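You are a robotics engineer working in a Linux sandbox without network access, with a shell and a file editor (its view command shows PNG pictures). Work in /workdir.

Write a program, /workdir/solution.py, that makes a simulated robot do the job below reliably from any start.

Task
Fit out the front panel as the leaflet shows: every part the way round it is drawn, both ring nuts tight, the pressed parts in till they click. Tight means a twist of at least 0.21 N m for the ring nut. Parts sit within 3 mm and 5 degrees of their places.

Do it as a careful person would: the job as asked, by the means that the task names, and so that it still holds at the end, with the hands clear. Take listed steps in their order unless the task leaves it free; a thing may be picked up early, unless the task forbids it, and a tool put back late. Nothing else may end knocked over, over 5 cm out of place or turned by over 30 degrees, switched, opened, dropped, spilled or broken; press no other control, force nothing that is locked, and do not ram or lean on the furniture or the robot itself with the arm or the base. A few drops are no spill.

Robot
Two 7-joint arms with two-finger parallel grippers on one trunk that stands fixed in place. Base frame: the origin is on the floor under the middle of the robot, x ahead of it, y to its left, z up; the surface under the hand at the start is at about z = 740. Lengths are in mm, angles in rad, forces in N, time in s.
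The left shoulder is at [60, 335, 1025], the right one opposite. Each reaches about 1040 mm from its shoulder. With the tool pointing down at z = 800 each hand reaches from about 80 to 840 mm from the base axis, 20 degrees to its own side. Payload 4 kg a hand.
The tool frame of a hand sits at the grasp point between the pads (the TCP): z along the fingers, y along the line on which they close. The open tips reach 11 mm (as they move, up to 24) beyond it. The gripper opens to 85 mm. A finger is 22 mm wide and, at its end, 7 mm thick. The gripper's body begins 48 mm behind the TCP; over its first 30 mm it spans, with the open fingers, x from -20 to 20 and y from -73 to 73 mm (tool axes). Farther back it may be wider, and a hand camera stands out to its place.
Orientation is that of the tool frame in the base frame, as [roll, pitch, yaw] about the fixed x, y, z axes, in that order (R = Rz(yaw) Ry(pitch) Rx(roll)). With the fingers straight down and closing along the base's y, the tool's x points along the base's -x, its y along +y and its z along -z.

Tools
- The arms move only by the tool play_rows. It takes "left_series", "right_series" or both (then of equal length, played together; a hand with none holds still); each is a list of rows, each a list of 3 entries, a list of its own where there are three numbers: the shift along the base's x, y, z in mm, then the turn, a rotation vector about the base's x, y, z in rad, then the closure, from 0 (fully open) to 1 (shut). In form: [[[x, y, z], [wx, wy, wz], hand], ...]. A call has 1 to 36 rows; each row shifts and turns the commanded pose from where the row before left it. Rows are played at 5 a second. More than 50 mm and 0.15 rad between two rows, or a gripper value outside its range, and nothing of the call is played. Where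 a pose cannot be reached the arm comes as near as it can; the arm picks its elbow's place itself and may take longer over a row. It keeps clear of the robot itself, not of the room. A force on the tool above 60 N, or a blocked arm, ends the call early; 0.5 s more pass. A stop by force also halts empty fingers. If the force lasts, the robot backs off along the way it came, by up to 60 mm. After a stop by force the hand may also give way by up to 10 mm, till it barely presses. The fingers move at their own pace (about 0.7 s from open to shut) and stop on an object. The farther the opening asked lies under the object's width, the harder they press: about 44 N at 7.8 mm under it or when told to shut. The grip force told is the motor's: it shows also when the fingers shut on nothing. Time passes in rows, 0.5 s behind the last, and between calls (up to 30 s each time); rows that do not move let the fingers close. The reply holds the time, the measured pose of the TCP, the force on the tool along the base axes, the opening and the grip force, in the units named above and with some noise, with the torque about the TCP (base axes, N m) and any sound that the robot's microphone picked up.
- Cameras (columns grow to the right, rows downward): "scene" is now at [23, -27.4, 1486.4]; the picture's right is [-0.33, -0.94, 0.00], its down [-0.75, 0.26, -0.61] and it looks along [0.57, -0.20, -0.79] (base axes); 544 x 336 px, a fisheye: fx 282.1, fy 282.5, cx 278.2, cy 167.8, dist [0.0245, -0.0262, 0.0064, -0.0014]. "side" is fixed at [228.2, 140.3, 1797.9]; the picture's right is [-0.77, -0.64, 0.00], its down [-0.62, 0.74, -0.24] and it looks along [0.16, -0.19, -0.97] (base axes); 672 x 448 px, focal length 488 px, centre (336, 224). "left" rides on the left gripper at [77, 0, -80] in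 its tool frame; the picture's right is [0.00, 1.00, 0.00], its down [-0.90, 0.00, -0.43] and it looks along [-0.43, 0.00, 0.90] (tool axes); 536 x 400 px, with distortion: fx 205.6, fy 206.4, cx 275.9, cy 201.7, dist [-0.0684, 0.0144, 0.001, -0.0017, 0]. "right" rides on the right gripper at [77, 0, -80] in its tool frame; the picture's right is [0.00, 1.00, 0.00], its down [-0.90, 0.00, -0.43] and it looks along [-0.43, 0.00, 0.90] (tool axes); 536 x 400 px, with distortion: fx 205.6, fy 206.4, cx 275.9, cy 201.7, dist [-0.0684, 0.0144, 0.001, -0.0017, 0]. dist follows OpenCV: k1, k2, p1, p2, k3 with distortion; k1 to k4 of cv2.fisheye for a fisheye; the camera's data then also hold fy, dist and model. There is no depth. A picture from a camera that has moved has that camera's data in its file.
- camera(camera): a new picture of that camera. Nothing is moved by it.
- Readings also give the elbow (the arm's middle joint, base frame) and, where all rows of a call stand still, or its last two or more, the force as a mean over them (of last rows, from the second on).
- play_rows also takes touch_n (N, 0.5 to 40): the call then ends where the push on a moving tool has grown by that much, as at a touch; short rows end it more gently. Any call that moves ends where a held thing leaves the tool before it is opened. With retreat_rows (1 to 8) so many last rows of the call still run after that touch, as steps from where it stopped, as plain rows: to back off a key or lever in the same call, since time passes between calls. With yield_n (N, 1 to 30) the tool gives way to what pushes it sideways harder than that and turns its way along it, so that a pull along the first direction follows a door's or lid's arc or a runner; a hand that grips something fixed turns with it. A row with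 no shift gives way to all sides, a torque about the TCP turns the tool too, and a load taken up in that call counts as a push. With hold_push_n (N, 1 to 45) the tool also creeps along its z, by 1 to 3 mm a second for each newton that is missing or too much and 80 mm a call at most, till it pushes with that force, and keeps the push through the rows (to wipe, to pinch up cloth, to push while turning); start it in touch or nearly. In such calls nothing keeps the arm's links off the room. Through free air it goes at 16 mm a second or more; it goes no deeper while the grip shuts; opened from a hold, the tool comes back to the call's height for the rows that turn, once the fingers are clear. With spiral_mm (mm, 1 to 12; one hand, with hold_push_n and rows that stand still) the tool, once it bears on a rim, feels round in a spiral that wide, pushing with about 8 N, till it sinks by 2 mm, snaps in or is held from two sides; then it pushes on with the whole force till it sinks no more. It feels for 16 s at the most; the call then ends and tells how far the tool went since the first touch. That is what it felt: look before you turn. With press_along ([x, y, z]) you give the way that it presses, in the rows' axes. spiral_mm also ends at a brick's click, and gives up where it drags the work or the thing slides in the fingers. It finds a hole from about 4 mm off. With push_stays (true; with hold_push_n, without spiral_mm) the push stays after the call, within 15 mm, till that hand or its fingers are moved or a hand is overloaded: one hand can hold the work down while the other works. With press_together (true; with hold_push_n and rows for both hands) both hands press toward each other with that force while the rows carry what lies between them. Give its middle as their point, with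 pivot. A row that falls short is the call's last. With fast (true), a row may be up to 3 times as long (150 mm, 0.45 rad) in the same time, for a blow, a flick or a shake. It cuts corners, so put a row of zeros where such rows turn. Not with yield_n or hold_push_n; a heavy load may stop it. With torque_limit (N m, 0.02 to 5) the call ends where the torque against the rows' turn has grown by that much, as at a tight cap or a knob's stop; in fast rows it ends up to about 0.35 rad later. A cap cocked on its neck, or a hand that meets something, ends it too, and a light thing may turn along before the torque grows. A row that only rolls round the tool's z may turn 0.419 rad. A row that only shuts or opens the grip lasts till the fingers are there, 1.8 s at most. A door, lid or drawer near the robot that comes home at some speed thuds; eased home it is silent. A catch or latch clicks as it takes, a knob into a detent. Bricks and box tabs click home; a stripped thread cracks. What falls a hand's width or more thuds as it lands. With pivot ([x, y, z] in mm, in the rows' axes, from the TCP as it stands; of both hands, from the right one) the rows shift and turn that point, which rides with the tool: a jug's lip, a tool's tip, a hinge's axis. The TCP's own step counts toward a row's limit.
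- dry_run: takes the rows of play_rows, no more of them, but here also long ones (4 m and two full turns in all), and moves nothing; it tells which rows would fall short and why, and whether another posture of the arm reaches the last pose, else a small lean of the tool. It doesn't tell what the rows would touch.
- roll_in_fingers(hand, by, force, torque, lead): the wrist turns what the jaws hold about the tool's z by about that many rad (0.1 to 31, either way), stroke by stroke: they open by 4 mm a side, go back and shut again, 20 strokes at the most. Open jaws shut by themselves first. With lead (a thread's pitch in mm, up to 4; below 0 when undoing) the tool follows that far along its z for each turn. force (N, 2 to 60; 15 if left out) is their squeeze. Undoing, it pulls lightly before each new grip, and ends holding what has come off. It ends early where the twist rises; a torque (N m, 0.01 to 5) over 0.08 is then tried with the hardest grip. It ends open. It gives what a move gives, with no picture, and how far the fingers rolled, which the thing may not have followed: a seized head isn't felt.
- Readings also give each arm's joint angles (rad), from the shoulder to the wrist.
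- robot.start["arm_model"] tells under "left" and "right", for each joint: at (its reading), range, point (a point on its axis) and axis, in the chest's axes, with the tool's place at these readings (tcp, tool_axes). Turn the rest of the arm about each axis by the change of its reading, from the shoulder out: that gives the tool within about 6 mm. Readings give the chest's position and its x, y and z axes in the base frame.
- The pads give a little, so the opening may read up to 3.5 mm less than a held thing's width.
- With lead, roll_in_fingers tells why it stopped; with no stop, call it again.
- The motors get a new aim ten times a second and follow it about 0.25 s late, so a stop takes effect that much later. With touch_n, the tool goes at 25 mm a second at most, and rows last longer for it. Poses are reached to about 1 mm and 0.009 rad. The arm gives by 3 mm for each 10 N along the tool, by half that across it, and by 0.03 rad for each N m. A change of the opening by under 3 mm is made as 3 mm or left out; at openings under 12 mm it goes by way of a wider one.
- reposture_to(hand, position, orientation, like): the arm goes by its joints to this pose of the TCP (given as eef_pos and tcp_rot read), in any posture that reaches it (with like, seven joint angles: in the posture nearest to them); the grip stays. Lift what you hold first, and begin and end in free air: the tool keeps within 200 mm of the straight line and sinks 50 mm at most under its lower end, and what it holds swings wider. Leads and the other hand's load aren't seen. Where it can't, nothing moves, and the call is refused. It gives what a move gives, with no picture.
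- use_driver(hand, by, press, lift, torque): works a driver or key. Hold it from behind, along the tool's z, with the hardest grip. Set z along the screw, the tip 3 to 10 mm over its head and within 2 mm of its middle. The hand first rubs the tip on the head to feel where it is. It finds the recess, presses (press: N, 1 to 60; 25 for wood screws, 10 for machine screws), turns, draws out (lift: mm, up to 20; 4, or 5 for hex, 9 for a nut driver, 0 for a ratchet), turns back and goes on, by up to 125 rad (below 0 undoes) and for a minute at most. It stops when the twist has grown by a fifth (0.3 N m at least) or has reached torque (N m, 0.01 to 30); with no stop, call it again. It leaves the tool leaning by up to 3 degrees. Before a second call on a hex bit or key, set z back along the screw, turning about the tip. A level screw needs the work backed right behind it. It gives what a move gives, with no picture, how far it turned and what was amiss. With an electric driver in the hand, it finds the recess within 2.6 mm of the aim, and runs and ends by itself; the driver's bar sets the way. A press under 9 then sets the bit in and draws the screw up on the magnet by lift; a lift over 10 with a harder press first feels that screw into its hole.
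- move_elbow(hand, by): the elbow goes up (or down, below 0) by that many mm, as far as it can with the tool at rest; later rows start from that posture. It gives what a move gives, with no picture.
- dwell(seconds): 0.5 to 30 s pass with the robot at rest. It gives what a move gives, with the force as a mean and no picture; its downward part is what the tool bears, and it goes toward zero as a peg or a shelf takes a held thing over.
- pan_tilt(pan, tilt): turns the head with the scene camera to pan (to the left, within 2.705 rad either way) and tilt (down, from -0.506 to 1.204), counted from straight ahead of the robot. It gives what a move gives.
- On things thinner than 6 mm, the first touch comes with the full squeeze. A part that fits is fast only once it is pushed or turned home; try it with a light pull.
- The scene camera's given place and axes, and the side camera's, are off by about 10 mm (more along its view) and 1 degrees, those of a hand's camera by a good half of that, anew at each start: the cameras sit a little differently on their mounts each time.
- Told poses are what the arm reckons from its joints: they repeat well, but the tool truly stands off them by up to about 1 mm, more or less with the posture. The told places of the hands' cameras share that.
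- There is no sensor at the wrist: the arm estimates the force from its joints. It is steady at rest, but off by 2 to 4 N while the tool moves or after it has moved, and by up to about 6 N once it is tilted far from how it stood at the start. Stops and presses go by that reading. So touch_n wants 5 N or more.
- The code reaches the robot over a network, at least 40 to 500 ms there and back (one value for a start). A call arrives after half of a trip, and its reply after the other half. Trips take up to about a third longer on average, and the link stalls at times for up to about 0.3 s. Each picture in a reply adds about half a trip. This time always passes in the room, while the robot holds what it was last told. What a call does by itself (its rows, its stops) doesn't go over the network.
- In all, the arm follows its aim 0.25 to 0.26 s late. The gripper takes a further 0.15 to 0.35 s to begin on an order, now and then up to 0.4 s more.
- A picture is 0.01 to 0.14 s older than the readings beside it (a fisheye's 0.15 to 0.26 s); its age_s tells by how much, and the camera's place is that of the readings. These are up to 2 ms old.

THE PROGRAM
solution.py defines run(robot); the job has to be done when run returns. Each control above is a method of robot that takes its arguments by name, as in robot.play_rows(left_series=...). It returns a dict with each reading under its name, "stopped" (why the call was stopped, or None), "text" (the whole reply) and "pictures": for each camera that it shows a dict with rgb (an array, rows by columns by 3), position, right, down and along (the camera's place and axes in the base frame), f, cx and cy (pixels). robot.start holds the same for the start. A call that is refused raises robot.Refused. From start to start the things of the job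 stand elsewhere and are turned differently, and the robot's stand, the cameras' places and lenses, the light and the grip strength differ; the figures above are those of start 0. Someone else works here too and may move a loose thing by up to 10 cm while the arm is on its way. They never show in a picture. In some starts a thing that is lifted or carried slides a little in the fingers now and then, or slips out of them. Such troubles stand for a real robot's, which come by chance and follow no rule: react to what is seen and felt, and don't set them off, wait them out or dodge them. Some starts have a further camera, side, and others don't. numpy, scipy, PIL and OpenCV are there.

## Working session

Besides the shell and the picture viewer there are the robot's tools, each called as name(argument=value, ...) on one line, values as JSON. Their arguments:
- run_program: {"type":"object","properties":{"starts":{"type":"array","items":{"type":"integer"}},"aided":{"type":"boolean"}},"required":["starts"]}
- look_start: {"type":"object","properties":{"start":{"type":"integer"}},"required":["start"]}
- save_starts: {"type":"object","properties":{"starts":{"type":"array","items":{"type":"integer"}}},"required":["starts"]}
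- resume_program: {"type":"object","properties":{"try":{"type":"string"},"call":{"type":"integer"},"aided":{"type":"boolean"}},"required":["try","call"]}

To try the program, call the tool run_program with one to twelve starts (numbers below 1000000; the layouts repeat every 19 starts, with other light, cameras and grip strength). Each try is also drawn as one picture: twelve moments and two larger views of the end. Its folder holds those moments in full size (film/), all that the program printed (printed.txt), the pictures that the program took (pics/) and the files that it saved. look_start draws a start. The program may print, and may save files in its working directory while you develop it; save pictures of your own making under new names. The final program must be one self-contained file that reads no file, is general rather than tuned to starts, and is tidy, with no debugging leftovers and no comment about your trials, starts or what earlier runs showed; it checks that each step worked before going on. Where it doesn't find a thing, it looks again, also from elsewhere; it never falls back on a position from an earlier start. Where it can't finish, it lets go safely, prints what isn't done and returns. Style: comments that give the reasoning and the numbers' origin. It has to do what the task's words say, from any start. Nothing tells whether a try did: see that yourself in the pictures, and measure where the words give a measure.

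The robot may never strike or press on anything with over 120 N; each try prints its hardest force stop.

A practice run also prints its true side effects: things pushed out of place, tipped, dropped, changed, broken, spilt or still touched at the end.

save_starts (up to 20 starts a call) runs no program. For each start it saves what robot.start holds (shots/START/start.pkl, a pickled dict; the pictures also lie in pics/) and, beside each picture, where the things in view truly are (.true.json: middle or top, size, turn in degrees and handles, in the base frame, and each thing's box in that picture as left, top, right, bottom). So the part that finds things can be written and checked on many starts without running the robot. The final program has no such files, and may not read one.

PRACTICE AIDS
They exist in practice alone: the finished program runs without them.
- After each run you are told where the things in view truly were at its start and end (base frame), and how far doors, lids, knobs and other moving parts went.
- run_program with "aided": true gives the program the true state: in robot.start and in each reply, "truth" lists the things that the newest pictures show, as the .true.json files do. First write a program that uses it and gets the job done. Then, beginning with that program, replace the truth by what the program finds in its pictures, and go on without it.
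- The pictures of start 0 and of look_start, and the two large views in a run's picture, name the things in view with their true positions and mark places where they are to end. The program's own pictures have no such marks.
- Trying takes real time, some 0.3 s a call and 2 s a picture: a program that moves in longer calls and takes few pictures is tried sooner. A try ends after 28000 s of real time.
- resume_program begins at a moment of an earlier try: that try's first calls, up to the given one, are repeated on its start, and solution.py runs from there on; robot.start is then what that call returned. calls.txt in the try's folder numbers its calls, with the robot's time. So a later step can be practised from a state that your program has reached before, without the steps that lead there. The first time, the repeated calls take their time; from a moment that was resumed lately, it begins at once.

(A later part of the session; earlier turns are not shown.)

```bash
cd /workdir && cat src/e2_finding.py
```

```text
# --------------------------------------------------------------------------
# Finding the parts.
# --------------------------------------------------------------------------
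# How far a fit may take a part from its first guess: three shifts, three turns.
RESTING = np.array([6, 6, 0.3, 0.004, 0.004, 0.5])
RAISED = np.array([6, 6, 6, 0.004, 0.004, 0.5])
LEANING = np.array([6, 6, 6, 0.4, 0.4, 0.5])
HELD = np.array([1.5, 0.4, 0.7, 0.015, 0.02, 0.04])  # in the tool's axes
# For the quick search each paint has two shades: of sides and of tops.
SHADES = tones(np.stack([0.8 * SIDES + 0.2 * TOPS, 0.1 * SIDES + 0.9 * TOPS], 1).reshape(-1, 3))


class Part:
    def __init__(self, kind, frame):
        self.kind, self.frame, self.belief = kind, frame, 0

    @property
    def middle(self):
        return apply(self.frame, self.kind.shape.middle)

    @property
    def tilt(self):
        return angle_between(self.frame[:3, 2], Z)

    def settled(self):
        """The nearest pose in which it rests flat on the floor under it."""
        kind, up = self.kind, self.frame[2, :3]
        about = turn(Z * heading(up) * kind.round)
        rest = max((about @ rest for rest in kind.rests), key=lambda rest: rest @ up)
        axes = self.frame[:3, :3] @ turn(unit(np.cross(rest, up) + 1e-12) * angle_between(rest, up))
        return kind.lying(axes, np.r_[self.middle[:2], floor_at(self.middle)])


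class Study:
    """Views of the space round one part, for comparing poses of it with them."""

    def __init__(self, part, views, things, fine):
        self.shape, self.patches = part.kind.shape, []
        for view in views:
            along = unit(part.middle - view.eye)
            across = unit(np.cross(view.frame[:3, 1], along))
            pixel = length(part.middle - view.eye) / view.focal[0]
            step = max(pixel / 2.5, self.shape.radius / 50) * (1 if fine else 2.2)
            axes = np.array([across, np.cross(along, across)])
            points = grid(part.middle, self.shape.radius + 5, step, axes)
            # Staggered by the golden ratio, so that no straight edge jumps a whole row at once.
            stagger = (np.arange(len(points))[:, None] * 0.618 % 1 - 0.5) * step
            points += stagger * axes[0] + (stagger * axes[1])[:, None]
            patch = Patch(view, points, things)
            # The drawing gets the lens's blur of some 0.7 pixels on top of the smoothing.
            smooth = 1.2 if fine else 1.6
            patch.step, patch.along, patch.blur = step, along, np.hypot(smooth, 0.7 * pixel / step)
            patch.smooth = blurred(patch.seen, smooth)
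            self.patches.append(patch)

    def adapt(self, patch, frame):
        """Weighs the pixels near the part, and lets each paint take its colour from them."""
        drawing = patch.behind.including(self.shape, frame)
        own = (drawing.depth < patch.behind.depth).reshape(drawing.size).astype(np.float32)
        usable = blurred((patch.inside & drawing.known()).astype(np.float32), patch.blur)
        patch.weight = np.minimum(8 * blurred(own, 2 / patch.step), 1) * np.clip(10 * usable - 9, 0, 1)
        used = np.unique(drawing.paint)
        shares = np.array([blurred(((drawing.paint == paint) * side).reshape(drawing.size), patch.blur)
                           for side in (drawing.up, 1 - drawing.up) for paint in used])
        shares = shares.reshape(len(shares), -1)
        usual = np.vstack([TOPS[used], SIDES[used]])
        weighted = shares * patch.weight.ravel()
        change = np.linalg.solve(weighted @ shares.T + np.eye(len(usual)) * 2 / patch.step ** 2,
                                 weighted @ (patch.smooth.reshape(-1, 3) - shares.T @ usual))
        patch.paints = np.array([TOPS, SIDES])
        patch.paints[:, used] = (usual + change).reshape(2, -1, 3)

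    def errors(self, patch, frame):
        """Picture less drawing, without the slow changes that soft shadows make."""
        drawn = blurred(patch.behind.including(self.shape, frame).colours(*patch.paints), patch.blur)
        error = (patch.smooth - drawn) * patch.weight[..., None]
        return (error - blurred(error, 3 * patch.blur) * patch.weight[..., None]).ravel()

    def fit(self, frame, spread, axes=np.eye(3), rounds=8):
        """Gauss-Newton steps. `spread` is along and about `axes`."""
        first, middle, total = frame, apply(frame, self.shape.middle), np.zeros(6)
        both = np.kron(np.eye(2), axes)
        prior = both @ np.diag(1.0 / spread ** 2) @ both.T
        for _ in range(rounds):
            stiffness, pull = prior.copy(), -prior @ total
            for patch in self.patches:
                self.adapt(patch, frame)
                errors = self.errors(patch, frame)
                nudges = np.repeat([0.6, 1.2 / self.shape.radius], 3) * patch.step
                slopes = np.array([self.errors(patch, nudged(frame, step, middle + total[:3]))
                                   - self.errors(patch, nudged(frame, -step, middle + total[:3]))
                                   for step in np.diag(nudges)]) / (2 * nudges[:, None])
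                weighted = slopes * patch.step ** 2 / (300 + errors ** 2)
                # However clear a view, its camera is only good to 0.3 mm, and
                # the part's size in it tells little of its distance.
                doubt = np.diag([0.3 ** 2] * 3 + [0.015 ** 2] * 3)
                doubt[:3, :3] += 6 ** 2 * np.outer(patch.along, patch.along)
                soften = np.linalg.inv(np.eye(6) + weighted @ slopes.T @ doubt)
                stiffness += soften @ weighted @ slopes.T
                pull -= soften @ weighted @ errors
            step = np.linalg.solve(stiffness, pull) * 1.2
            total += step
            frame = nudged(first, total, middle)
            if length(step[:3]) + length(step[3:]) * self.shape.radius < 0.15 * self.patches[0].step:
                break
        return frame

    def misfit(self, frame):
        total = 0
        for patch in self.patches:
            self.adapt(patch, frame)
            total += np.log1p(self.errors(patch, frame) ** 2 / 300).sum() * patch.step ** 2
        return total

    def outline(self, frame):
        """The share of the edges near this pose that the part accounts for. A
        shadow may be as dark as a black part, but it has no edge."""
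        misfit = self.misfit(frame)
        bare = sum(np.log1p(self.errors(patch, raised(frame, -1000)) ** 2 / 300).sum() * patch.step ** 2
                   for patch in self.patches)
        return (bare - misfit) / max(bare, 20)

    def evidence(self, frame):
        """The area that this pose explains better than the bench without the part
        does, in square mm per view, and that as a share of the area it covers."""
        gained = covered = 0
        for patch in self.patches:
            drawing = patch.behind.including(self.shape, frame)
            own = (drawing.depth < patch.behind.depth).reshape(drawing.size) & patch.inside
            own &= patch.behind.known() & drawing.known()
            before, after = (mismatch(tones(patch.smooth), tones(blurred(each.colours(), patch.blur)),
                                      each.painted("shade")) for each in (patch.behind, drawing))
            gain = before - after
            gained += gain[own].sum() * patch.step ** 2
            covered += own.sum() * patch.step ** 2
        return gained / len(self.patches), gained / max(covered, 20)

    def belief(self, frame):
        """About 0.4 to 0.9 for a part that is there, under 0.15 for one that isn't."""
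        return self.evidence(frame)[1] * max(0.3 + self.outline(frame), 0)


def best_views(views, spot, things, count=3):
    """The views that show the space over a spot most freely and from nearest."""
    points = grid(spot + Z * 6, 14, 7).reshape(-1, 3)
    scores = []
    for view in views:
        drawing, reach = view.draw(points, things), np.linalg.norm(points - view.eye, axis=1)
        free = view.within(view.pixels(points)) & drawing.known() & (drawing.depth > reach - 25)
        scores.append(free.mean() ** 2 * (view.eye[2] - spot[2]) / reach.mean() ** 2)
    return [views[index] for index in np.argsort(scores)[::-1][:count]
            if scores[index] > 0.3 * max(scores)]


def search(views, spot, things):
    """Slides every kind, in each way that it can lie, over the floor round a
    spot. Gives (area explained, part, spread) for the best of each way."""
    found, scenes = [], {}
    for kind in KINDS:
        step = 1.2 if kind.shape.radius < 35 else 3.0
        if step not in scenes:
            scenes[step] = []
            for view in views:
                patch = Patch(view, grid(spot + Z * 8, 50 * step, step), things)
                behind, seen = patch.behind, tones(patch.seen)
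                strange, free = patch.strangeness(), patch.inside & behind.known()
                # Where something known stands, a part may be before it or behind it.
                least = np.where(np.isin(behind.paint, GROUND), -1, -0.2).reshape(behind.size)
                gains = [strange - mismatch(seen, shade, index // 2 == PAINT["shade"])
                         for index, shade in enumerate(SHADES)]
                gains = np.float32(np.maximum(gains, least) * free)
                scenes[step].append((behind, gains))
        size, reach = int(1.4 * kind.shape.radius / step), 13
        # Boxes may also stand aslant, caught on an edge.
        aslant = [] if kind.round else [unit(Z + 0.45 * side) for side in (X, -X, Y, -Y)]
        for way, up in enumerate(kind.rests + aslant):
            best = 0, None
            for yaw in np.arange(1 if kind.round and abs(up[2]) == 1 else 18) * 20 * DEG:
                frame, score = kind.resting(up, yaw, spot), 0
                for behind, gains in scenes[step]:
                    middle = behind.size[0] // 2
                    inner, outer = (slice(middle - n, middle + n + 1) for n in (size, size + reach))
                    rays = behind.rays.reshape(*behind.size, 3)[inner, inner]
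                    drawing = Drawing(behind.eye, rays, [(kind.shape, frame)])
                    shades = (2 * drawing.paint + (drawing.up > 0.6)).reshape(drawing.size)
                    for shade in np.unique(shades[shades > 1]):
                        score += cv2.matchTemplate(gains[shade][outer, outer],
                                                   np.float32(shades == shade), cv2.TM_CCORR)
                area = np.max(score) * step ** 2 / len(views)
                if area > best[0]:
                    shift = (np.array(np.unravel_index(score.argmax(), score.shape)) - reach) * step
                    best = area, Part(kind, pose((*shift, 0)) @ frame)
            found.append((*best, RESTING if way < len(kind.rests) else LEANING))
    return found


def examine(views, spot, things, missing):
    """The part that best explains what is seen at a spot, if any does. One of
    a kind that isn't `missing` needs stronger evidence."""
    views = best_views(views, spot, things)
    floors = np.unique(floor_at(grid(spot, 8, 8))) if views else []
    guesses = []
    for floor in floors:
        for area, part, spread in search(views, np.r_[spot[:2], floor], things):
            if area > 30:
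                # A free pose always fits a little better, so it has to win by a tenth.
                favour = (1 if part.kind in missing else 0.75) * (1 if spread is RESTING else 0.9)
                guesses.append((area * favour, favour, part, spread))
    guesses.sort(key=lambda guess: -guess[0])
    best, found = 0, None
    info = []
    for score, favour, part, spread in guesses[:6]:
        if score > 0.7 * guesses[0][0]:
            study = Study(part, views, things, fine=False)
            part.frame = study.fit(part.frame, spread, rounds=6)
            (area, share), outline = study.evidence(part.frame), study.outline(part.frame)
            part.belief = favour * share * (0.3 + outline)
            score = favour * area * (0.3 + outline)
            info.append((round(score), part.kind.name[:8], round(part.tilt / DEG), round(area), round(float(share), 2), round(float(outline), 2)))
            if area > 40 and part.belief > (0.18 if part.kind in missing else 0.3) and score > best:
                best, found = score, part
    if found: found.info = sorted(info)[::-1]
    return found


def find_parts(views, centre, half, things, missing):
    """Examines each place in a region that doesn't look like the things known."""
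    points = grid(centre * (1, 1, 0), half, 2.0)
    points[..., 2] = floor_at(points) + 5
    patches = [Patch(view, points, things) for view in views]
    # Steep views from near count most.
    trusts = [patch.inside * (np.maximum(view.eye[2] - points[..., 2], 0) ** 2
                              / ((points - view.eye) ** 2).sum(-1) ** 1.5) ** 2
              for view, patch in zip(views, patches)]

    def strange_cells():
        total = weight = 0
        for patch, trust in zip(patches, trusts):
            paint = patch.behind.paint.reshape(trust.shape).astype(np.uint8)
            plain = (paint > 0) & (cv2.morphologyEx(paint, cv2.MORPH_GRADIENT, None) == 0)
            weight = weight + trust * plain
            total = total + trust * plain * patch.strangeness()
        return blurred(total / (weight + 2e-7), 1.5)

    parts, strange = [], strange_cells()
    unexamined = np.ones(strange.shape, bool)
    for _ in range(45):
        strange = strange * unexamined
        if strange.max() < 0.45:
            break
        # Deep inside a blob lies the middle of its largest part.
        blobs = (strange > 0.4).astype(np.uint8)
        depth = blurred(cv2.distanceTransform(blobs, cv2.DIST_L2, 3), 1.5) * blobs
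        spot = points[np.unravel_index(depth.argmax(), depth.shape)] - Z * 5
        part = examine(views, spot, things + [(part.kind.shape, part.frame) for part in parts],
                       missing - Counter(part.kind for part in parts))
        unexamined &= np.linalg.norm((points - spot)[..., :2], axis=2) > (9 if part else 14)
        DEBUG.append((spot, strange.copy(), part))
        if part:
            parts.append(part)
            local, shape = apply(inverse(part.frame), points), part.kind.shape
            unexamined &= ~((local > shape.low - 4) & (local < shape.high + 4)).all(-1)
            for patch in patches:
                patch.behind.add(shape, part.frame)
            strange = strange_cells()
    return parts


def best_turn(study, kind, frame):
    """Of the poses with this outline, the one whose markings fit best."""
    frames = [frame]
    if kind.keyed and kind.round:
        # The ticks of a scale are 4 degrees wide.
        frames.append(frame @ pose(Z * kind.shape.high[2], turn(X * np.pi)))
        upright = max(frames, key=lambda each: each[2, 2])
        frames += [upright @ spun(Z * angle * DEG) for angle in np.arange(4.5, 360, 4.5)]
    elif kind.keyed:
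        frames.append(frame @ spun(Z * np.pi))
    return min(frames, key=study.misfit)


def refine(part, views, things):
    """Settles a part's pose by the fine detail of near views. A pose with more
    freedom always fits a little better, so it is only taken if it fits clearly so."""
    study = Study(part, views, things, fine=True)
    free = study.fit(part.frame, LEANING, rounds=4)
    free = study.fit(best_turn(study, part.kind, free), LEANING)
    flat = Part(part.kind, free).settled()
    height = (apply(free, study.shape.middle) - apply(flat, study.shape.middle))[2]
    choices = [(1.1, study.fit(raised(flat, height), RAISED))]
    if abs(height) < 4:
        choices.append((1.0, study.fit(flat, RESTING)))
    if angle_between(free[2, :3], flat[2, :3]) > 7 * DEG:
        choices.append((1.25, free))
    part.frame = min(choices, key=lambda choice: choice[0] * study.misfit(choice[1]))[1]
    part.belief = study.belief(part.frame)
DEBUG = []
```

```bash
cd /workdir && cat src/f_arm.py src/g_plans.py
```

```text
# --------------------------------------------------------------------------
# An arm. Lengths and joint senses are from robot.start["arm_model"], less its
# small side offsets: good to 2 cm, which does for choosing postures.
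# --------------------------------------------------------------------------
UPPER_ARM, FOREARM, HAND = 420.8, 314.3, 309.5
SHOULDER = np.array([60.0, 330.0, 0.0])
FLIP = np.diag([-1.0, -1.0, 1.0])
OPEN = 85.0
# Room left at each joint's ends for the straight moves that follow a posture.
# The forearm rolls by 2 rad at most: beyond that, the next posture would be
# nearer with the wrist bent the other way, and the hand would swing wide.
JOINT_ROOM = np.array([0.25, 0.15, 0.25, 0.04, 1.05, 0.1, 0.25])
# At a straight shoulder or wrist the neighbouring joints have no definite angles.
LEAST_BEND = 0.2
STOP_SPACING = np.array([0.7] * 6 + [1.3])


class Trouble(Exception):
    """A step went otherwise than planned: the job looks again and carries on from there."""


class Lost(Trouble):
    """The part is not in the fingers."""


class NoWay(Trouble):
    """The arm cannot get straight from its posture to the next."""


def pointing_down(yaw):
    """Tool axes with the fingers down and the camera on the side given by yaw."""
    return turn(Z * yaw) @ np.diag([1.0, -1.0, -1.0])


def three_joints(matrices):
    """The z-y-z angles of each matrix, the middle one above zero."""
    return np.stack([np.arctan2(matrices[:, 1, 2], matrices[:, 0, 2]),
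                     np.arccos(np.clip(matrices[:, 2, 2], -1, 1)),
                     np.arctan2(matrices[:, 2, 1], -matrices[:, 2, 0])], 1)


class Arm:
    def __init__(self, robot, side):
        self.robot, self.side = robot, side
        self.sign = 1 if side == "left" else -1
        self.senses = np.array([-self.sign, 1, self.sign, 1, self.sign, 1, self.sign])
        self.ranges = np.array(robot.start["arm_model"][side]["range"]).T
        self.shoulder = robot.start["chest position"] + SHOULDER * (1, self.sign, 1)
        # Each arm reckons its place a little differently, so each has its own
        # idea of the bench; `mount` is how its camera truly sits.
        self.bench = self.calibrated = self.mount = pose()
        self.clicks = 0
        self.read(robot.start)
        self.closure = 1 - min(self.opening / OPEN, 1)

    def read(self, reply):
        axes = Rotation.from_euler("xyz", reply[f"{self.side}_tcp_rot"]).as_matrix()
        self.told = pose(reply[f"{self.side}_eef_pos"], axes)
        self.joints = np.array(reply[f"{self.side}_joint angles"])
        self.opening = reply[f"{self.side}_grip_width"]
        self.force = np.array(reply[f"{self.side}_ft_force"])
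        return self.listen(reply)

    def listen(self, reply):
        self.clicks += any(word in str(reply.get("heard")) for word in ("snap", "click"))
        return reply

    @property
    def tool(self):
        return inverse(self.bench) @ self.told

    @property
    def home(self):
        """High in front of its own shoulder, where the other arm never comes."""
        return inverse(self.bench) @ pose(self.shoulder + (330, 40 * self.sign, 130), pointing_down(np.pi))

    def look(self):
        picture = self.listen(self.robot.camera(camera=self.side))["pictures"][self.side]
        return View(picture, inverse(self.bench) @ camera_pose(picture) @ self.mount,
                    [(gripper_shape(self.opening), self.tool)])

    def tools(self, joints):
        """The tool's pose for each row of joint angles."""
        angles = joints * self.senses
        upper = Rotation.from_euler("ZYZ", angles[:, :3])
        fore = upper * Rotation.from_rotvec(angles[:, 3:4] * Y)
        hand = fore * Rotation.from_euler("ZYZ", angles[:, 4:])
        tools = np.tile(pose(), (len(joints), 1, 1))
        tools[:, :3, :3] = hand.as_matrix() @ FLIP
        tools[:, :3, 3] = (self.shoulder + upper.apply(Z * UPPER_ARM) + fore.apply(Z * FOREARM)
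                           + hand.apply(Z * HAND))
        return inverse(self.bench) @ tools

    def postures(self, tool, lift=0):
        """Joint angles that hold the tool there and let it rise by `lift`, and how
        awkward each is. The elbow is tried all along its upper arc."""
        tool = self.bench @ tool
        wrist = tool[:3, 3] - HAND * tool[:3, 2]
        reach = wrist - self.shoulder
        nearest, farthest = (np.hypot(length(reach[:2]), height) for height in
                             (np.clip(0, reach[2], reach[2] + lift), abs(reach[2] + lift / 2) + lift / 2))
        if nearest < 255 or farthest > 725:
            return np.zeros((0, 7)), np.zeros(0)
        swing, line, span = np.arange(-80, 81, 10) * DEG, unit(reach), length(reach)
        top = unit(Z - line * line[2])
        around = np.outer(np.cos(swing), top) + np.outer(np.sin(swing), np.cross(top, line))
        bend = np.arccos((UPPER_ARM ** 2 + span ** 2 - FOREARM ** 2) / (2 * UPPER_ARM * span))
        upper = line * np.cos(bend) + around * np.sin(bend)
        elbow = self.shoulder + upper * UPPER_ARM
        fore = unit(wrist - elbow)
        hinge = unit(np.cross(upper, fore))
        first, second = (np.stack([np.cross(hinge, link), hinge, link], 2) for link in (upper, fore))
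        fold = np.full((len(swing), 1), angle_between(upper[0], fore[0]))
        arm = np.hstack([three_joints(first), fold])
        hand = three_joints(second.transpose(0, 2, 1) @ tool[:3, :3] @ FLIP)
        joints = self.senses * np.block([[arm, hand], [arm, wrapped(hand * (1, -1, 1) + (np.pi, 0, np.pi))]])
        room = np.minimum(joints - self.ranges[0], self.ranges[1] - joints) - JOINT_ROOM
        room[:, [1, 5]] = np.minimum(room[:, [1, 5]], abs(joints[:, [1, 5]]) - LEAST_BEND)
        # Elbow and forearm stay off the trunk and head, off the wall right of
        # the bench, and above the hand.
        trunk = np.min([np.linalg.norm((elbow + (wrist - elbow) * part)[:, :2], axis=1)
                        for part in (0, 0.5, 1)], 0)
        wall = apply(inverse(self.bench), elbow)[:, 1] - WALL
        free = np.tile((trunk > 230) & (wall > 110) & (elbow[:, 2] > tool[2, 3] + 180), 2)
        cost = (np.tile(0.6 * (swing - 0.2 * self.sign) ** 2, 2) + max(farthest - 680, 0) / 50
                + 4 * (np.maximum(0.3 - room, 0) ** 2).sum(1))
        good = free & (room > 0).all(1) & (abs(joints[:, 0]) < 2.2)
        return joints[good], cost[good]

    def strain(self, tool, lift=70):
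        return self.postures(tool, lift)[1].min(initial=np.inf)

    def play(self, rows, **options):
        """Plays rows of (shift, turn) in bench axes. Tells whether a touch ended them."""
        axes = self.bench[:3, :3]
        series = [[(axes @ shift).tolist(), (axes @ twist).tolist(), float(self.closure)]
                  for shift, twist in rows]
        reply = self.read(self.robot.play_rows(**{f"{self.side}_series": series}, **options))
        stopped = reply["stopped"] or ""
        if "left the tool" in stopped and self.closure == 1:
            raise Lost("the part left the fingers")
        if "passed its limit" in stopped or "blocked" in stopped:
            raise Trouble(stopped)
        return bool(stopped)

    def pause(self, rows=1, **options):
        return self.play([(0 * Z, 0 * Z)] * rows, **options)

    def slide(self, shift, twist=0 * Z, step=20, **options):
        """A straight move in rows of `step` mm and at most 0.1 rad."""
        count = int(np.clip(np.ceil(max(length(shift) / step, length(twist) / 0.1)), 1, 36))
        return self.play([(shift / count, twist / count)] * count, **options)

    def line(self, target, share=1.0, **options):
        return self.slide(share * (target - self.tool)[:3, 3],
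                          share * turn_of(target @ inverse(self.tool)), **options)

    def off(self, target):
        """How far the tool is from a pose, in mm; a turn counts as at 40 mm from the TCP."""
        return max(length((target - self.tool)[:3, 3]),
                   40 * length(turn_of(target @ inverse(self.tool))))

    def feel(self, target, step=1.5):
        """Moves toward a pose till a touch, and tells of one. The estimate is off by up
        to 4 N in motion; at 1.5 mm a row, the late stop adds some 6 N to these 7."""
        return self.line(target, step=step, touch_n=7)

    def grip(self, opening):
        self.closure = 1 - np.clip(opening / OPEN, 0, 1)
        self.pause()

    def swing(self, target, joints):
        """Goes by the joints to a pose, in the posture given."""
        goal = self.bench @ target
        try:
            reply = self.read(self.robot.reposture_to(
                hand=self.side, position=goal[:3, 3].tolist(), like=joints.tolist(),
                orientation=Rotation.from_matrix(goal[:3, :3]).as_euler("xyz").tolist()))
        except self.robot.Refused as refusal:
            raise NoWay(f"a move was refused: {refusal}")
        if "left the tool" in (reply["stopped"] or "") and self.closure == 1:
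            raise Lost("the part left the fingers")
        if reply["stopped"] or self.off(target) > 10:
            raise Trouble(f"a move fell short: {reply['stopped']}")

    def aloft(self, tool, level):
        """The pose lifted to a level, or as near to that as the arm reaches, and its postures."""
        for height in np.linspace(max(level - tool[2, 3], 0), 0, 4):
            joints = self.postures(raised(tool, height))[0]
            if len(joints):
                break
        return raised(tool, height), joints

    def stops(self, start, last, arch):
        """Postures from the present one to `last`, close enough for the arm to go plainly
        from each to the next, and bent so that the TCP runs from `start` along an arch."""
        count = 5 * (int((abs(last - self.joints) / STOP_SPACING).max()) + 1 + (arch > 0))
        joints = np.linspace(self.joints, last, count + 1)
        places = np.linspace(start[:3, 3], self.tools(last[None])[0, :3, 3], count + 1)
        places[:, 2] += arch * np.sin(np.linspace(0, np.pi, count + 1))
        for _ in range(3):
            nudges = joints[:, None] + np.vstack([np.zeros(7), 0.01 * np.eye(7)])
            reached = self.tools(nudges.reshape(-1, 7))[:, :3, 3].reshape(-1, 8, 3)
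            slopes = (reached[:, 1:] - reached[:, :1]) / 0.01
            # Damped, as the slopes vanish where the arm is stretched.
            pull = np.linalg.solve(slopes.transpose(0, 2, 1) @ slopes + 50 ** 2 * np.eye(3),
                                   (places - reached[:, 0])[..., None])
            joints = np.clip(joints + (slopes @ pull)[..., 0], *(self.ranges + [[0.03], [-0.03]]))
        # Every fifth will do, but none can be at a straight joint.
        bent, chosen = np.r_[np.flatnonzero(abs(joints[:, [1, 5]]).min(1) >= LEAST_BEND), count], [0]
        while chosen[-1] < count:
            ahead = bent[bent > chosen[-1]]
            chosen.append(ahead[ahead <= max(chosen[-1] + 5, ahead[0])][-1])
        return joints[chosen]

    def route(self, goal, work, clear):
        """The shortest clear way to over `goal`: the pose to rise to first, and the stops."""
        options, costs = self.postures(work)
        costs = costs + 0.08 * abs(options - self.joints).sum(1)
        routes = []
        for index in np.argsort(costs)[:8]:
            for level, arch in ((0, 0), (60, 0), (80, 0), (100, 0), (100, 60), (130, 60), (160, 130), (250, 100)):
                start, ends = self.aloft(self.tool, level)[0], self.aloft(goal, level)[1]
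                if not len(ends):
                    continue
                stops = self.stops(start, ends[abs(ends - options[index]).sum(1).argmin()], arch)
                path = self.tools(np.vstack([np.linspace(a, b, 8) for a, b in zip(stops, stops[1:])]))
                if clear(path):
                    way = np.linalg.norm(np.diff(path[:, :3, 3], axis=0), axis=1).sum()
                    routes.append((costs[index] + (way + 2 * level) / 600, start, stops[1:]))
                    break
        if not routes:
            raise NoWay("there is no clear way for the hand")
        return min(routes, key=lambda route: route[0])[1:]

    def cross(self, goal, work, points, relief):
        """Up, over by the joints and down to `goal`, keeping `points` of the tool clear."""
        def clear(path):
            # Any spot may hold a part that has been moved there: they are up to 28 mm high.
            return all(min(relief.room(tool, points, 16), apply(tool, points)[:, 2].min() - 28) > 9
                       for tool in path)

        options, costs = self.postures(work)
        if not len(costs):
            raise Trouble("a pose is out of reach")
        changes = abs(options - self.joints)
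        shift, twist = (goal - self.tool)[:3, 3], turn_of(goal @ inverse(self.tool))
        if not (length(twist) < 0.1 and length(shift) < 130
                and changes[(costs + 0.08 * changes.sum(1)).argmin()].max() < 0.7
                and clear(pose(shift * part) @ self.tool for part in np.linspace(0.1, 0.9, 9))):
            # As it rises the arm picks its own elbow, so the way is planned anew from there.
            for _ in range(3):
                start, stops = self.route(goal, work, clear)
                if self.off(start) < 3:
                    break
                self.line(start)
            for tool, joints in zip(self.tools(stops), stops):
                self.swing(tool, joints)
        if self.off(goal) > 3:
            self.line(goal)


# --------------------------------------------------------------------------
# Planning one move of a part: which hand, which grip, and where to let go.
# A part that lies on its side is gripped aslant, so that a quarter turn about
# the closing line stands it up; one on its head takes two such turns.
# --------------------------------------------------------------------------
LEANS = np.array([0, 15, -15, 30, -30, 37, -37, 45, -45, 55, -55]) * DEG
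STEEPEST = 58 * DEG  # beyond this the gripper's body meets the floor
TIP_ROOM = 1.2  # under the fingertips: the arm is true to about 1 mm
RELEASE_GAP = 2.5
# Places of the fingertips about the part's head: sideways and downward.
OFFSETS = np.mgrid[-12:12.1:1.5, -8:14:0.6].reshape(2, -1).T


class Hold:
    """A line on which the fingers close, and what the pads should cover, in the part's axes.

    An exact hold takes the head squarely, so that the part's pose in the hand is
    known. A rough one takes it as it lies, to get it out of a tight spot.
    """

    def __init__(self, kind, line, exact):
        self.line, self.exact = line, exact
        if exact:
            self.width = 2 * (kind.half[0] if kind.round else abs(line[:2]) @ kind.half)
            self.contacts = np.array([Z * height + np.cross(line, Z) * side
                                      for height in np.linspace(*kind.head, 21)[1::2]
                                      for side in ((0,) if kind.round else (-5, 0, 5))])
            self.centre, self.cost = self.contacts.mean(0), 0
        else:
            points, along = kind.shape.points, kind.shape.points @ line
            ends = [points[abs(along - end) < 1] for end in (along.min(), along.max())]
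            self.width, self.contacts = np.ptp(along), np.vstack(ends)
            self.centre = (ends[0].mean(0) + ends[1].mean(0)) / 2
            # Taken askew, the part twists as the fingers shut.
            self.cost = 1.5 + 3 * abs(line[2]) * length(line[:2])


def holds(part, rough):
    kind, up = part.kind, part.frame[2, :3]
    around = [turn(Z * step * 15 * DEG) @ X for step in range(24)]
    lines = [turn(Z * heading(up)) @ line for line in around] if kind.round else around[::6]
    found = [Hold(kind, line, True) for line in lines if abs(line @ up) < 0.47]
    if rough:
        level = turn(Z * heading(part.frame[:, 2]))
        found += [Hold(kind, level @ line @ part.frame[:3, :3], False) for line in around]
    return [hold for hold in found if hold.width < OPEN - 12]


class Move:
    """`grasp` is the tool's pose in the part's frame. The part is let go `drop` over `goal`."""

    def __init__(self, part, purpose, arm, hold, opening, grasp, goal, drop, cost):
        self.part, self.purpose, self.arm, self.hold = part, purpose, arm, hold
        self.opening, self.grasp, self.goal, self.drop, self.cost = opening, grasp, goal, drop, cost


class Planner:
    def __init__(self, arms, relief, seat, failed, shunned=None):
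        """The first arm is the one at hand. `relief` lacks the part itself. `failed` lists
        (arm, tool pose) of grips that went wrong. Nothing is put near the part `shunned`."""
        self.arms, self.relief, self.seat, self.failed, self.shunned = arms, relief, seat, failed, shunned
        self.strains, self.prospects = {}, {}

    def plan(self, part, look_ahead=True):
        """The move that gets the part farthest, or None."""
        purpose = "lay" if part.tilt > 125 * DEG else "stand" if part.kind.keyed and part.tilt > 7 * DEG else "fit"
        move = self.cheapest(part, purpose, look_ahead and purpose == "lay")
        # Where the grips are all awkward, or have failed, it is first taken to a better spot.
        if look_ahead and (not move or move.cost > 4.5):
            move = self.cheapest(part, "shift", True) or move
        return move

    def strain(self, arm, tool):
        key = arm, tuple(np.round(tool[:3] * (8, 8, 8, 0.1)).ravel())
        if key not in self.strains:
            self.strains[key] = arm.strain(tool)
        return self.strains[key]

    def free_spots(self, part):
        """Three spots of bare board with room all round, near the part."""
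        room = cv2.distanceTransform(np.uint8(self.relief.heights == 0), cv2.DIST_L2, 5)
        spots = grid(-30 * X, (110, 280), 10).reshape(-1, 3)
        room = room[tuple((spots[:, :2] - MAP_LOW).astype(int).T)] - part.kind.shape.radius
        scores = np.minimum(room, 40) - 0.04 * np.linalg.norm(spots - part.middle, axis=1)
        scores[room < 12] = -np.inf
        if self.shunned:
            scores[np.linalg.norm(spots - self.shunned.middle, axis=1) < 130] = -np.inf
        chosen = []
        while len(chosen) < 3 and scores.max() > -np.inf:
            chosen.append(spots[scores.argmax()])
            scores[np.linalg.norm(spots - chosen[-1], axis=1) < 90] = -np.inf
        return chosen

    def goals(self, part, purpose, hold, spots):
        """Poses to bring the part to, each with a cost."""
        kind = part.kind
        if purpose == "fit":
            return [(pose(self.seat, turn(Z * yaw * DEG)), 0)
                    for yaw in range(0, 1 if kind.keyed else 360, 15)]
        ups = {"stand": [Z], "lay": [np.cross(hold.line, Z), np.cross(Z, hold.line)],
               "shift": [part.frame[2, :3]]}[purpose]
        attitudes = [Part(kind, kind.resting(up, 0, 0 * Z)).settled()[:3, :3] for up in ups]
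        goals = []
        for axes, (rank, spot), yaw in itertools.product(attitudes, enumerate(spots), range(0, 360, 30)):
            goal, cost = kind.lying(turn(Z * yaw * DEG) @ axes, spot), 0.25 * rank
            if abs(goal[2, 2]) < 0.5:
                # Laid on its side, it has to be within easy reach from beyond its head.
                ahead = heading(-goal[:, 2])
                tool = pose(spot + Z * 20, turn(Z * ahead) @ turn(-Y * 55 * DEG) @ pointing_down(0))
                cost += min(3, *(self.strain(arm, tool) for arm in self.arms))
            goals.append((goal, cost))
        return goals

    def cheapest(self, part, purpose, look_ahead):
        """Tries the grips and goals in the order of what they cost at the least."""
        up, spots = part.frame[2, :3], [] if purpose == "fit" else self.free_spots(part)
        choices = []
        for hold in holds(part, rough=purpose == "shift"):
            goals = self.goals(part, purpose, hold, spots) if purpose == "lay" or not choices else goals
            down = unit(hold.line * (hold.line @ up) - up)
            for lean in LEANS[:5 if purpose == "shift" else None]:
                along = turn(hold.line * lean) @ down
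                tips = pose(hold.centre, np.array([np.cross(hold.line, along), hold.line, along]).T)
                start = part.frame @ tips
                for rank, arm in enumerate(self.arms):
                    cost = (hold.cost + 2 * abs(hold.line @ up) + 0.8 * lean ** 2 + 0.4 * rank
                            + self.strain(arm, start @ pose(-Z * 20))
                            + sum(2 * (side is arm and tool[:3, :3].ravel() @ start[:3, :3].ravel() > 2.85)
                                  for side, tool in self.failed))
                    for goal, extra in goals if cost < np.inf else []:
                        end = goal @ tips
                        slant = np.arccos(np.clip(-end[2, 2], -1, 1))
                        if slant < STEEPEST:
                            turned = 3 - end[:3, :3].ravel() @ start[:3, :3].ravel()
                            choices.append((cost + extra + 1.1 * slant ** 2 + 0.06 * turned,
                                            arm, hold, tips, down, goal))
        best, picks = None, {}
        for cost, arm, hold, tips, down, goal in sorted(choices, key=lambda choice: choice[0]):
            if best and cost >= best.cost:
                break
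            if id(tips) not in picks:
                picks[id(tips)] = self.ways_to_pick(part, hold, tips, down)
            if not picks[id(tips)]:
                continue
            cost += self.strain(arm, goal @ tips @ pose(-Z * 20))
            for opening, grasp, shifts, costs in picks[id(tips)]:
                if best and cost + costs.min() >= best.cost or cost == np.inf:
                    continue
                move = self.way_to_leave(Move(part, purpose, arm, hold, opening, grasp, goal, 0, cost),
                                         shifts, costs)
                if move and (not best or move.cost < best.cost) and (not look_ahead or self.leads_on(move)):
                    best = move
        return best

    def ways_to_pick(self, part, hold, tips, down):
        """For a wide and a narrow opening: the shifts of this grip with which the
        pads cover enough of the part and the fingers are clear, and their costs."""
        shifts = OFFSETS @ np.array([np.cross(hold.line, down), down])
        x, _, z = np.moveaxis(apply(inverse(tips), hold.contacts - shifts[:, None]), -1, 0)
        cover = np.clip((np.minimum(11 - abs(x), -z) - 0.5) / 2, 0, 1).mean(1)
        costs = 3 * np.maximum(0.65 - cover, 0) + 0.02 * abs(x.mean(1))
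        enough = cover > (0.33 if hold.exact else 0.6)
        shifts, costs = shifts[enough], costs[enough]
        grasp, ways = tips @ pose(-Z * tip_reach(hold.width)), []
        for gap, extra in ((5, 0), (RELEASE_GAP, 0.7)):
            opening = round(hold.width + 2 * gap)
            fingers = hand_points(round(hold.width), opening)[0]
            room = np.min([self.relief.room(part.frame @ pose(-down * back) @ grasp, fingers, 2,
                                            shifts @ part.frame[:3, :3].T)
                           for back in ((0,) if down @ part.frame[2, :3] < -0.99 else (0, 8, 16))], 0)
            clear = room > TIP_ROOM
            if clear.any():
                ways.append((opening, grasp, shifts[clear],
                             (costs + extra + 0.15 * np.maximum(2.4 - room, 0))[clear]))
        return ways

    def way_to_leave(self, move, shifts, costs):
        """Completes the move with the best of these shifts that also leaves room at its goal."""
        kind, width = move.part.kind, round(move.hold.width)
        leaving = hand_points(width, width + 2 * RELEASE_GAP)
        room = self.relief.room(move.goal @ move.grasp, leaving[0], 2, shifts @ move.goal[:3, :3].T)
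        drops = np.maximum(TIP_ROOM - room, 0)
        # A plain part finds its way from 5.5 mm inside its hole. A keyed one is
        # taken all the way, and no loose part falls more than 6 mm.
        most = 6 if move.purpose != "fit" else 0.5 if kind.keyed else kind.entry - 5.5
        costs = np.where(drops <= most, costs + 0.1 * drops + 0.1 * np.maximum(2.4 - room, 0) * (drops == 0), np.inf)
        index = costs.argmin()
        move.grasp, move.drop = pose(shifts[index]) @ move.grasp, drops[index]
        move.cost += costs[index]
        for frame, (fingers, body) in ((move.part.frame, hand_points(width, move.opening)),
                                       (raised(move.goal, move.drop), leaving)):
            tool = frame @ move.grasp
            if (move.cost == np.inf or self.relief.room(tool, body, 3) < 2
                    or apply(tool, body)[:, 1].min() < WALL + 40 or move.arm.strain(tool) == np.inf):
                return None
            move.cost += 0.3 * (self.relief.room(tool, fingers, 4) < 0.5) + (self.relief.room(tool, body, 7) < 4)
        return move

    def leads_on(self, move):
        key = move.goal.round(1).tobytes()
        if key not in self.prospects:
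            onward = Planner(self.arms, self.relief, self.seat, [])
            after = onward.plan(Part(move.part.kind, move.goal), look_ahead=False)
            self.prospects[key] = after and after.cost < 4
        return self.prospects[key]
```

```bash
cd /workdir && ls dev; cat dev/load.py dev/log.py dev/x6.py dev/t23.py dev/ed.py; ls -la runs/014_start*/ ; du -sh runs shots; nproc; free -g
```

```text
ba.py
ba0.pkl
base.py
cal.pkl
calls.py
camlib.py
dims.py
ed.py
found0.pkl
found1.pkl
found12.pkl
found13.pkl
found15.pkl
found17.pkl
found18.pkl
found2.pkl
found3.pkl
found5.pkl
found6.pkl
found8.pkl
found9.pkl
kin.py
load.py
log.py
models0.py
t1.py
t10.py
t11.py
t12.py
t13.py
t14.py
t15.py
t16.py
t17.py
t18.py
t19.py
t2.py
t20.py
t21.py
t22.py
t23.py
t3.py
t4.py
t5.py
t6.py
t7.py
t8.py
t9.py
x1.py
x2.py
x3.py
x4.py
x5.py
x6.py
xarm.py
import sys,time,os; sys.path.insert(0,'/workdir/dev')
import glob,pickle,json
for _f in sorted(glob.glob('/workdir/src/*.py')): exec(compile(open(_f).read(),_f,'exec'))
from camlib import load,save,readlog
np.set_printoptions(suppress=True,precision=2,linewidth=170)
def truth_of(s):
    th={}
    for f in glob.glob(f'/workdir/shots/{s%19}/pics/*.true.json'):
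        for t in json.load(open(f))['things']: th[(t['name'],tuple(np.round(t['centre'])))]=t
    return list(th.values())
def plate_of(s):
    if s%19==18: return np.array([398,-60,755.])
    return np.r_[[t['centre'] for t in truth_of(s) if t['name']=='panel plate'][0][:2],755.]
def dataset(run):
    """list of dict(side,tag,picture,told,opening,truth,...) and calibrations"""
    L=readlog(run); out=[]; cal={}; last=None
    for n,k,r in L:
        if 'left_eef_pos' in r: last=r
        if n=='camera' and k['camera']!='scene':
            h=k['camera']; out.append(dict(side=h,tag='cal',picture=r['pictures'][h],truth=r.get('truth'),opening=last[h+'_grip_width'],told=pose(last[h+'_eef_pos'],Rotation.from_euler('xyz',last[h+'_tcp_rot']).as_matrix())))
        if n=='note' and k=='view': out[-1].update(tag=r['tag'],name=r.get('name_'),spot=r.get('spot'))
        if n=='note' and k=='cal': cal[r['side']]=(r['bench'],r['mount'])
    return out,cal
def view_of(d,bench,mount):
    return View(d['picture'],inverse(bench)@camera_pose(d['picture'])@mount,[(gripper_shape(d['opening']),inverse(bench)@d['told'])])
RUNS={int(r.split('start')[1]):r for r in sorted(glob.glob('/workdir/runs/01[12]_start*'))}
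def true_parts(ds,P):
    th={}
    for d in ds:
        for t in d['truth']:
            if t['name'] in KIND:
                c=np.array(t['centre'])-P
                for k in list(th):
                    if k[0]==t['name'] and length(np.array(k[1])-c)<3: del th[k]
                th[t['name'],tuple(c)]=dict(name=t['name'],c=c,yaw=t['yaw'],tilt=t['tilt'])
    return list(th.values())
def describe(p,T):
    t=min(T,key=lambda t:length(t['c']-p.middle)); d=p.middle-t['c']
    return t,'%-22s %-8s at %s d %s tilt %3.0f/%3.0f dyaw %4.0f'%(p.kind.name,'ok' if t['name']==p.kind.name else '!!'+t['name'],p.middle.round(),d.round(1),p.tilt/DEG,t['tilt'],wrapped(heading(p.frame[:3,0])-(t['yaw']+90)*DEG)/DEG)
KIND={k.name:k for k in KINDS}
def frames_from_truth(t):
    k=KIND[t['name']]; out=[]; c=t['c']
    tl=t['tilt']
    if tl<3: R=[turn(Z*(t['yaw']+90)*DEG)]
    elif tl>177: R=[turn(Z*a*DEG)@turn(X*np.pi) for a in ([0] if k.round else range(0,360,15))]
    elif k.round: R=[turn(Z*a*DEG)@turn(Y*tl*DEG) for a in range(0,360,15)]
    elif tl<45: R=[turn(turn(Z*a*DEG)@X*tl*DEG)@turn(Z*(t['yaw']+90)*DEG) for a in range(0,360,20)]
    else: R=[turn(Z*a*DEG)@turn(ax*tl*DEG) for a in range(0,360,15) for ax in(X,-X,Y,-Y)]
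    return [pose(c-r@k.shape.middle,r) for r in R]
def closeups(s,CAL):
    D,_=dataset(RUNS[s]); ds=[d for d in D if d['tag']=='close']; out=[]
    for _,g in itertools.groupby(ds,key=lambda d:tuple(d['spot'])):
        g=list(g); views=[view_of(d,*CAL[s,d['side']]) for d in g]
        for v in views: v.balance(FIXED)
        T=[t for t in true_parts(g[-1:],plate_of(s))+true_parts(g[:1],plate_of(s)) if t['name']==g[0]['name'] and length((t['c']-g[0]['spot'])[:2])<5]
        if T and len(true_parts(g,plate_of(s)))==len({(t['name'],tuple(np.round(t['c']))) for t in true_parts(g,plate_of(s))}): out.append((T[0],views,g))
    return out
def unpack(p): return {**p,'rgb':cv2.imdecode(p['rgb'],1)}
class Fake:
    def __init__(s,st): s.start=st
def state_at(run,call):
    """job with arms as after that call, and the last view note before it"""
    from calls import entries
    n=0; note=None; pic=None
    for name,k,r in entries(run):
        if name=='start': job=Job(Fake(r)); continue
        if name=='note':
            if k=='cal':
                a=job.arms[r['side']=='right']; a.bench=a.calibrated=r['bench']; a.mount=r['mount']
            if k=='view': note=r; note['picture']=unpack(pic); note['call']=n
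            continue
        if name=='refused': continue
        if n==call: break
        n+=1
        if name=='camera': pic=list(r['pictures'].values())[0]
        elif 'left_eef_pos' in r:
            for a in job.arms: a.read(r)
    parts=[Part(KIND[nm],f) for nm,f in note['parts']]; job.fitted=parts[:note['step']]; job.loose=parts[note['step']:]
    return job,note
def notes(run):
    from calls import entries
    n=0
    for name,k,r in entries(run):
        if name=='note':
            if k=='view': r.update(picture=unpack(last['pictures'][r['side']]),truth=last.get('truth'),call=n); yield r
        elif name not in('start','refused'): n+=1; last=r
def view_from(note): return View(note['picture'],note['frame'],[(gripper_shape(note['opening']),note['tool'])])
def parts_from(note): return [Part(KIND[nm],f) for nm,f in note['parts']]
import pickle as _pk, time as _time
def _pack(rep):
    rep=dict(rep)
    if rep.get('pictures'): rep['pictures']={c:{**p,'rgb':cv2.imencode('.png',np.asarray(p['rgb']))[1]} for c,p in rep['pictures'].items()}
    return rep
class Logged:
    def __init__(s,robot):
        s._r=robot; s.start=robot.start; s.Refused=robot.Refused; s._f=open('log.pkl','wb'); s._n=0
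        _pk.dump(('start',{},_pack(robot.start)),s._f); s._f.flush()
    def note(s,name,**k):
        _pk.dump(('note',name,k),s._f); s._f.flush()
    def __getattr__(s,name):
        def call(**k):
            try: rep=getattr(s._r,name)(**k)
            except s._r.Refused as e:
                print('REFUSED',name,e); _pk.dump(('refused',k,{'text':str(e)}),s._f); raise
            s._n+=1; s.last=rep
            _pk.dump((name,k,_pack(rep)),s._f); s._f.flush()
            return rep
        return call

np.set_printoptions(suppress=True,precision=1,linewidth=200)
_run=run
def run(robot):
    robot=Logged(robot); T0=_time.process_time(); st={'P':None,'truth':[]}
    def now(): return '[%4.0f %4.0f c%d]'%(st.get('t',0),_time.process_time()-T0,robot._n)
    def wrap(cls,name,after=None,before=None):
        f=getattr(cls,name)
        def g(s,*a,**k):
            b=before(s,*a,**k) if before else None
            r=f(s,*a,**k)
            if 't' in getattr(robot,'last',{}): st['t']=robot.last['t']
            if after: after(s,r,b,*a,**k)
            return r
        setattr(cls,name,g)
    def true(part):
        tr=st['truth']; c=[t for t in tr if t['name']==part.kind.name]
        if not c or st['P'] is None: return ''
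        t=min(c,key=lambda t:length(np.array(t['centre'])-st['P']-part.middle))
        return ' TRUE d%s tilt %s yaw %s'%(part.middle-(np.array(t['centre'])-st['P']),t['tilt'],t['yaw']+90)
    def show(p): return '%s at %s tilt %.0f yaw %.1f b %.2f'%(p.kind.name,p.frame[:3,3] if p.tilt<.2 else p.middle,p.tilt/DEG,heading(p.frame[:,0])/DEG,p.belief)+true(p)
    def looked(arm,v,b):
        st['truth']=robot.last.get('truth') or []
        for t in st['truth']:
            if t['name']=='panel plate': st['P']=np.r_[t['centre'][:2],755.]
    wrap(Arm,'look',looked)
    def joblook(job,v,b,arm,over_plate=False):
        e=inverse(arm.bench)@arm.calibrated; st['reg']=(apply(e,arm.tool[:3,3])-arm.tool[:3,3])
        robot.note('view',tag='job',side=arm.side,frame=v.frame,tool=v.hand[0][1],opening=arm.opening,parts=[(p.kind.name,p.frame) for p in job.fitted+job.loose],held=job.held and (job.held.part.kind.name,job.held.grasp),step=len(job.fitted),why=st.get('why'))
    wrap(Job,'look',joblook)
    def why(w): return lambda *a,**k: st.update(why=w)
    wrap(Job,'calibrate',lambda j,r,b,arm:(print(now(),'cal',arm.side,arm.bench[:3,3],'yaw %.2f'%(turn_of(arm.bench)[2]/DEG),arm.mount[:3,3],turn_of(arm.mount)*1000),robot.note('cal',side=arm.side,bench=arm.bench,mount=arm.mount)))
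    wrap(Job,'survey',lambda j,r,b:print(now(),'survey',len(j.loose),'missing',[k.name for k in Counter(k for k,_ in STEPS)-Counter(p.kind for p in j.loose+j.fitted)],'extra',[k.name for k in Counter(p.kind for p in j.loose+j.fitted)-Counter(k for k,_ in STEPS)]),why('survey'))
    wrap(Job,'find',lambda j,p,b,*a:print(now(),'see',show(p)),why('find'))
    def tell(j,m):
        st['why']='pick'; a=m.part.frame@m.grasp; b=m.goal@m.grasp; f=lambda t:'%.0f/%.0f'%(np.arccos(-t[2,2].clip(-1,1))/DEG,heading(t[:,0])/DEG)
        print(now(),'  %s %s %s o%d %s>%s drop %.1f cost %.2f %s'%(m.purpose,m.arm.side[0],'' if m.hold.exact else 'ROUGH',m.opening,f(a),f(b),m.drop,m.cost,m.goal[:2,3].round() if m.purpose!='fit' else ''))
        return m.part.middle
    wrap(Job,'pick',lambda j,r,b,m:print(now(),'  picked: refit',m.part.middle-b,'w %.1f/%.1f'%(m.arm.opening,m.hold.width)),tell)
    def held(j,r,b,m):
        mid=m.part.kind.shape.middle; d=apply(inverse(m.grasp),mid)-apply(inverse(b),mid); p=Part(m.part.kind,m.arm.tool@inverse(m.grasp))
        print(now(),'  held d',d,'turn',turn_of(inverse(m.grasp)@b)/DEG,'reg',st['reg'],getattr(j,'count',0),true(p))
    wrap(Job,'check_hold',held,lambda j,m:(st.update(why='held'),m.grasp)[1])
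    def pause(arm,r,b,rows=1,**k):
        if 'spiral_mm' in k: print(now(),'  spiral',(arm.tool-b)[:3,3],robot.last['stopped'])
        elif 'hold_push_n' in k: st.setdefault('push',[]).append('%d:%.1f%s'%(k['hold_push_n'],arm.tool[2,3]+arm.tool[2,2]*tip_reach(arm.opening),'*' if robot.last.get('heard') else ''))
    wrap(Arm,'pause',pause,lambda arm,*a,**k:arm.tool)
    wrap(Job,'let_go',None,lambda j,f:print(now(),'  let go at',(j.held.arm.tool@inverse(j.held.grasp)-j.held.goal)[:3,3],'F',j.held.arm.force))
    wrap(Job,'press',lambda j,r,b,*a:print(now(),'  pressed',' '.join(st.pop('push',[]))),why('press'))
    wrap(Job,'tighten',lambda j,r,b,*a:print(now(),'  tight',r),why('tighten'))
    import io,contextlib,sys
    class Tee:
        def __init__(s): s.f=open('trace.txt','w'); s.keep=[]; s.b=''
        def write(s,t):
            s.f.write(t); s.f.flush(); s.b+=t
            while '\n' in s.b:
                l,s.b=s.b.split('\n',1)
                if l[:1]!='[': s.keep.append(l[:90])
        def flush(s): pass
    tee=Tee()
    try:
        with contextlib.redirect_stdout(tee): _run(robot)
    finally: print('\n'.join(tee.keep[-7:]),len(tee.keep),now())
# belief of seated parts; scale ring flips
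exec(open('dev/load.py').read())
for run in sorted(glob.glob('runs/014_start*')):
    ns=list(notes(run)); out=[]
    for i,n in enumerate(ns[:-2]):
        if n['why']=='find' and ns[i-1]['why']=='held' and n['step']<15:
            kind,seat=STEPS[n['step']]; parts=parts_from(n); p=parts[n['step']]
            if p.kind is kind and length((p.frame[:3,3]-seat)[:2])<5 and kind in (SWITCH,BLACK_RING,KNOB,WHITE_SCALE,BLUE_SCALE,METER):
                views=[view_from(m) for m in ns[i:i+3]]; things=FIXED+[(q.kind.shape,q.frame) for q in parts if q is not p]
                for v in views: v.balance(things+[(kind.shape,p.frame)])
                refine(p,views,things); st=Study(p,views,things,True); a,sh=st.evidence(p.frame)
                print(run[-7:],n['call'],kind.name,(p.frame[:3,3]-seat).round(1),'area %.0f share %.2f outline %.2f b %.2f'%(a,sh,st.outline(p.frame),p.belief))
def sub(f,a,b,n=1):
    f='/workdir/src/'+[x for x in __import__('os').listdir('/workdir/src') if x.startswith(f)][0]
    s=open(f).read(); assert a in s,(f,a); open(f,'w').write(s.replace(a,b) if n==0 else s.replace(a,b,n))
def between(f,a,b,new):
    f='/workdir/src/'+[x for x in __import__('os').listdir('/workdir/src') if x.startswith(f)][0]
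    s=open(f).read(); i=s.index(a); j=s.index(b,i) if b else len(s); open(f,'w').write(s[:i]+new+s[j:])
runs/014_start0/:
total 1564
drwxr-xr-x  2 agent agent    4096 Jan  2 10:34 .
drwxr-xr-x 32 agent agent    4096 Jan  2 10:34 ..
-rw-r--r--  1 agent agent   24623 Jan  1  1970 calls.txt
-rw-r--r--  1 agent agent 1444756 Jan  1  1970 film.png
-rw-r--r--  1 agent agent     440 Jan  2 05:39 printed.txt
-rw-r--r--  1 agent agent   98163 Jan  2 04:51 solution.py
-rw-r--r--  1 agent agent   15977 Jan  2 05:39 trace.txt

runs/014_start12/:
total 1548
drwxr-xr-x  2 agent agent    4096 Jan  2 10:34 .
drwxr-xr-x 32 agent agent    4096 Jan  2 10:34 ..
-rw-r--r--  1 agent agent   25037 Jan  1  1970 calls.txt
-rw-r--r--  1 agent agent 1427403 Jan  1  1970 film.png
-rw-r--r--  1 agent agent     406 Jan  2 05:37 printed.txt
-rw-r--r--  1 agent agent   98163 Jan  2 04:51 solution.py
-rw-r--r--  1 agent agent   15394 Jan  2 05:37 trace.txt

runs/014_start18/:
total 1544
drwxr-xr-x  2 agent agent    4096 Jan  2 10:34 .
drwxr-xr-x 32 agent agent    4096 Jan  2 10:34 ..
-rw-r--r--  1 agent agent   11536 Jan  1  1970 calls.txt
-rw-r--r--  1 agent agent 1448981 Jan  1  1970 film.png
-rw-r--r--  1 agent agent     369 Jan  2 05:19 printed.txt
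-rw-r--r--  1 agent agent   98163 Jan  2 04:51 solution.py
-rw-r--r--  1 agent agent    7411 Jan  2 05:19 trace.txt

runs/014_start2/:
total 1544
drwxr-xr-x  2 agent agent    4096 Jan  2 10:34 .
drwxr-xr-x 32 agent agent    4096 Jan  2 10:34 ..
-rw-r--r--  1 agent agent   27828 Jan  1  1970 calls.txt
-rw-r--r--  1 agent agent 1425738 Jan  1  1970 film.png
-rw-r--r--  1 agent agent     437 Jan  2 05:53 printed.txt
-rw-r--r--  1 agent agent   98163 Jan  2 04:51 solution.py
-rw-r--r--  1 agent agent    9491 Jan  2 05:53 trace.txt

runs/014_start3/:
total 1540
drwxr-xr-x  2 agent agent    4096 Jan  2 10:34 .
drwxr-xr-x 32 agent agent    4096 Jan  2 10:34 ..
-rw-r--r--  1 agent agent   23768 Jan  1  1970 calls.txt
-rw-r--r--  1 agent agent 1422795 Jan  1  1970 film.png
-rw-r--r--  1 agent agent     105 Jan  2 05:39 printed.txt
-rw-r--r--  1 agent agent   98163 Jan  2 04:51 solution.py
-rw-r--r--  1 agent agent   13480 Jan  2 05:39 trace.txt

runs/014_start8/:
total 1612
drwxr-xr-x  2 agent agent    4096 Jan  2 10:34 .
drwxr-xr-x 32 agent agent    4096 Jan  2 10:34 ..
-rw-r--r--  1 agent agent   43371 Jan  1  1970 calls.txt
-rw-r--r--  1 agent agent 1479030 Jan  1  1970 film.png
-rw-r--r--  1 agent agent     436 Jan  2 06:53 printed.txt
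-rw-r--r--  1 agent agent   98163 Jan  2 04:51 solution.py
-rw-r--r--  1 agent agent   10998 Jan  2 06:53 trace.txt
596M	runs
79M	shots
2
               total        used        free      shared  buff/cache   available
Mem:               3           0           3           0           0           3
Swap:              0           0           0
```

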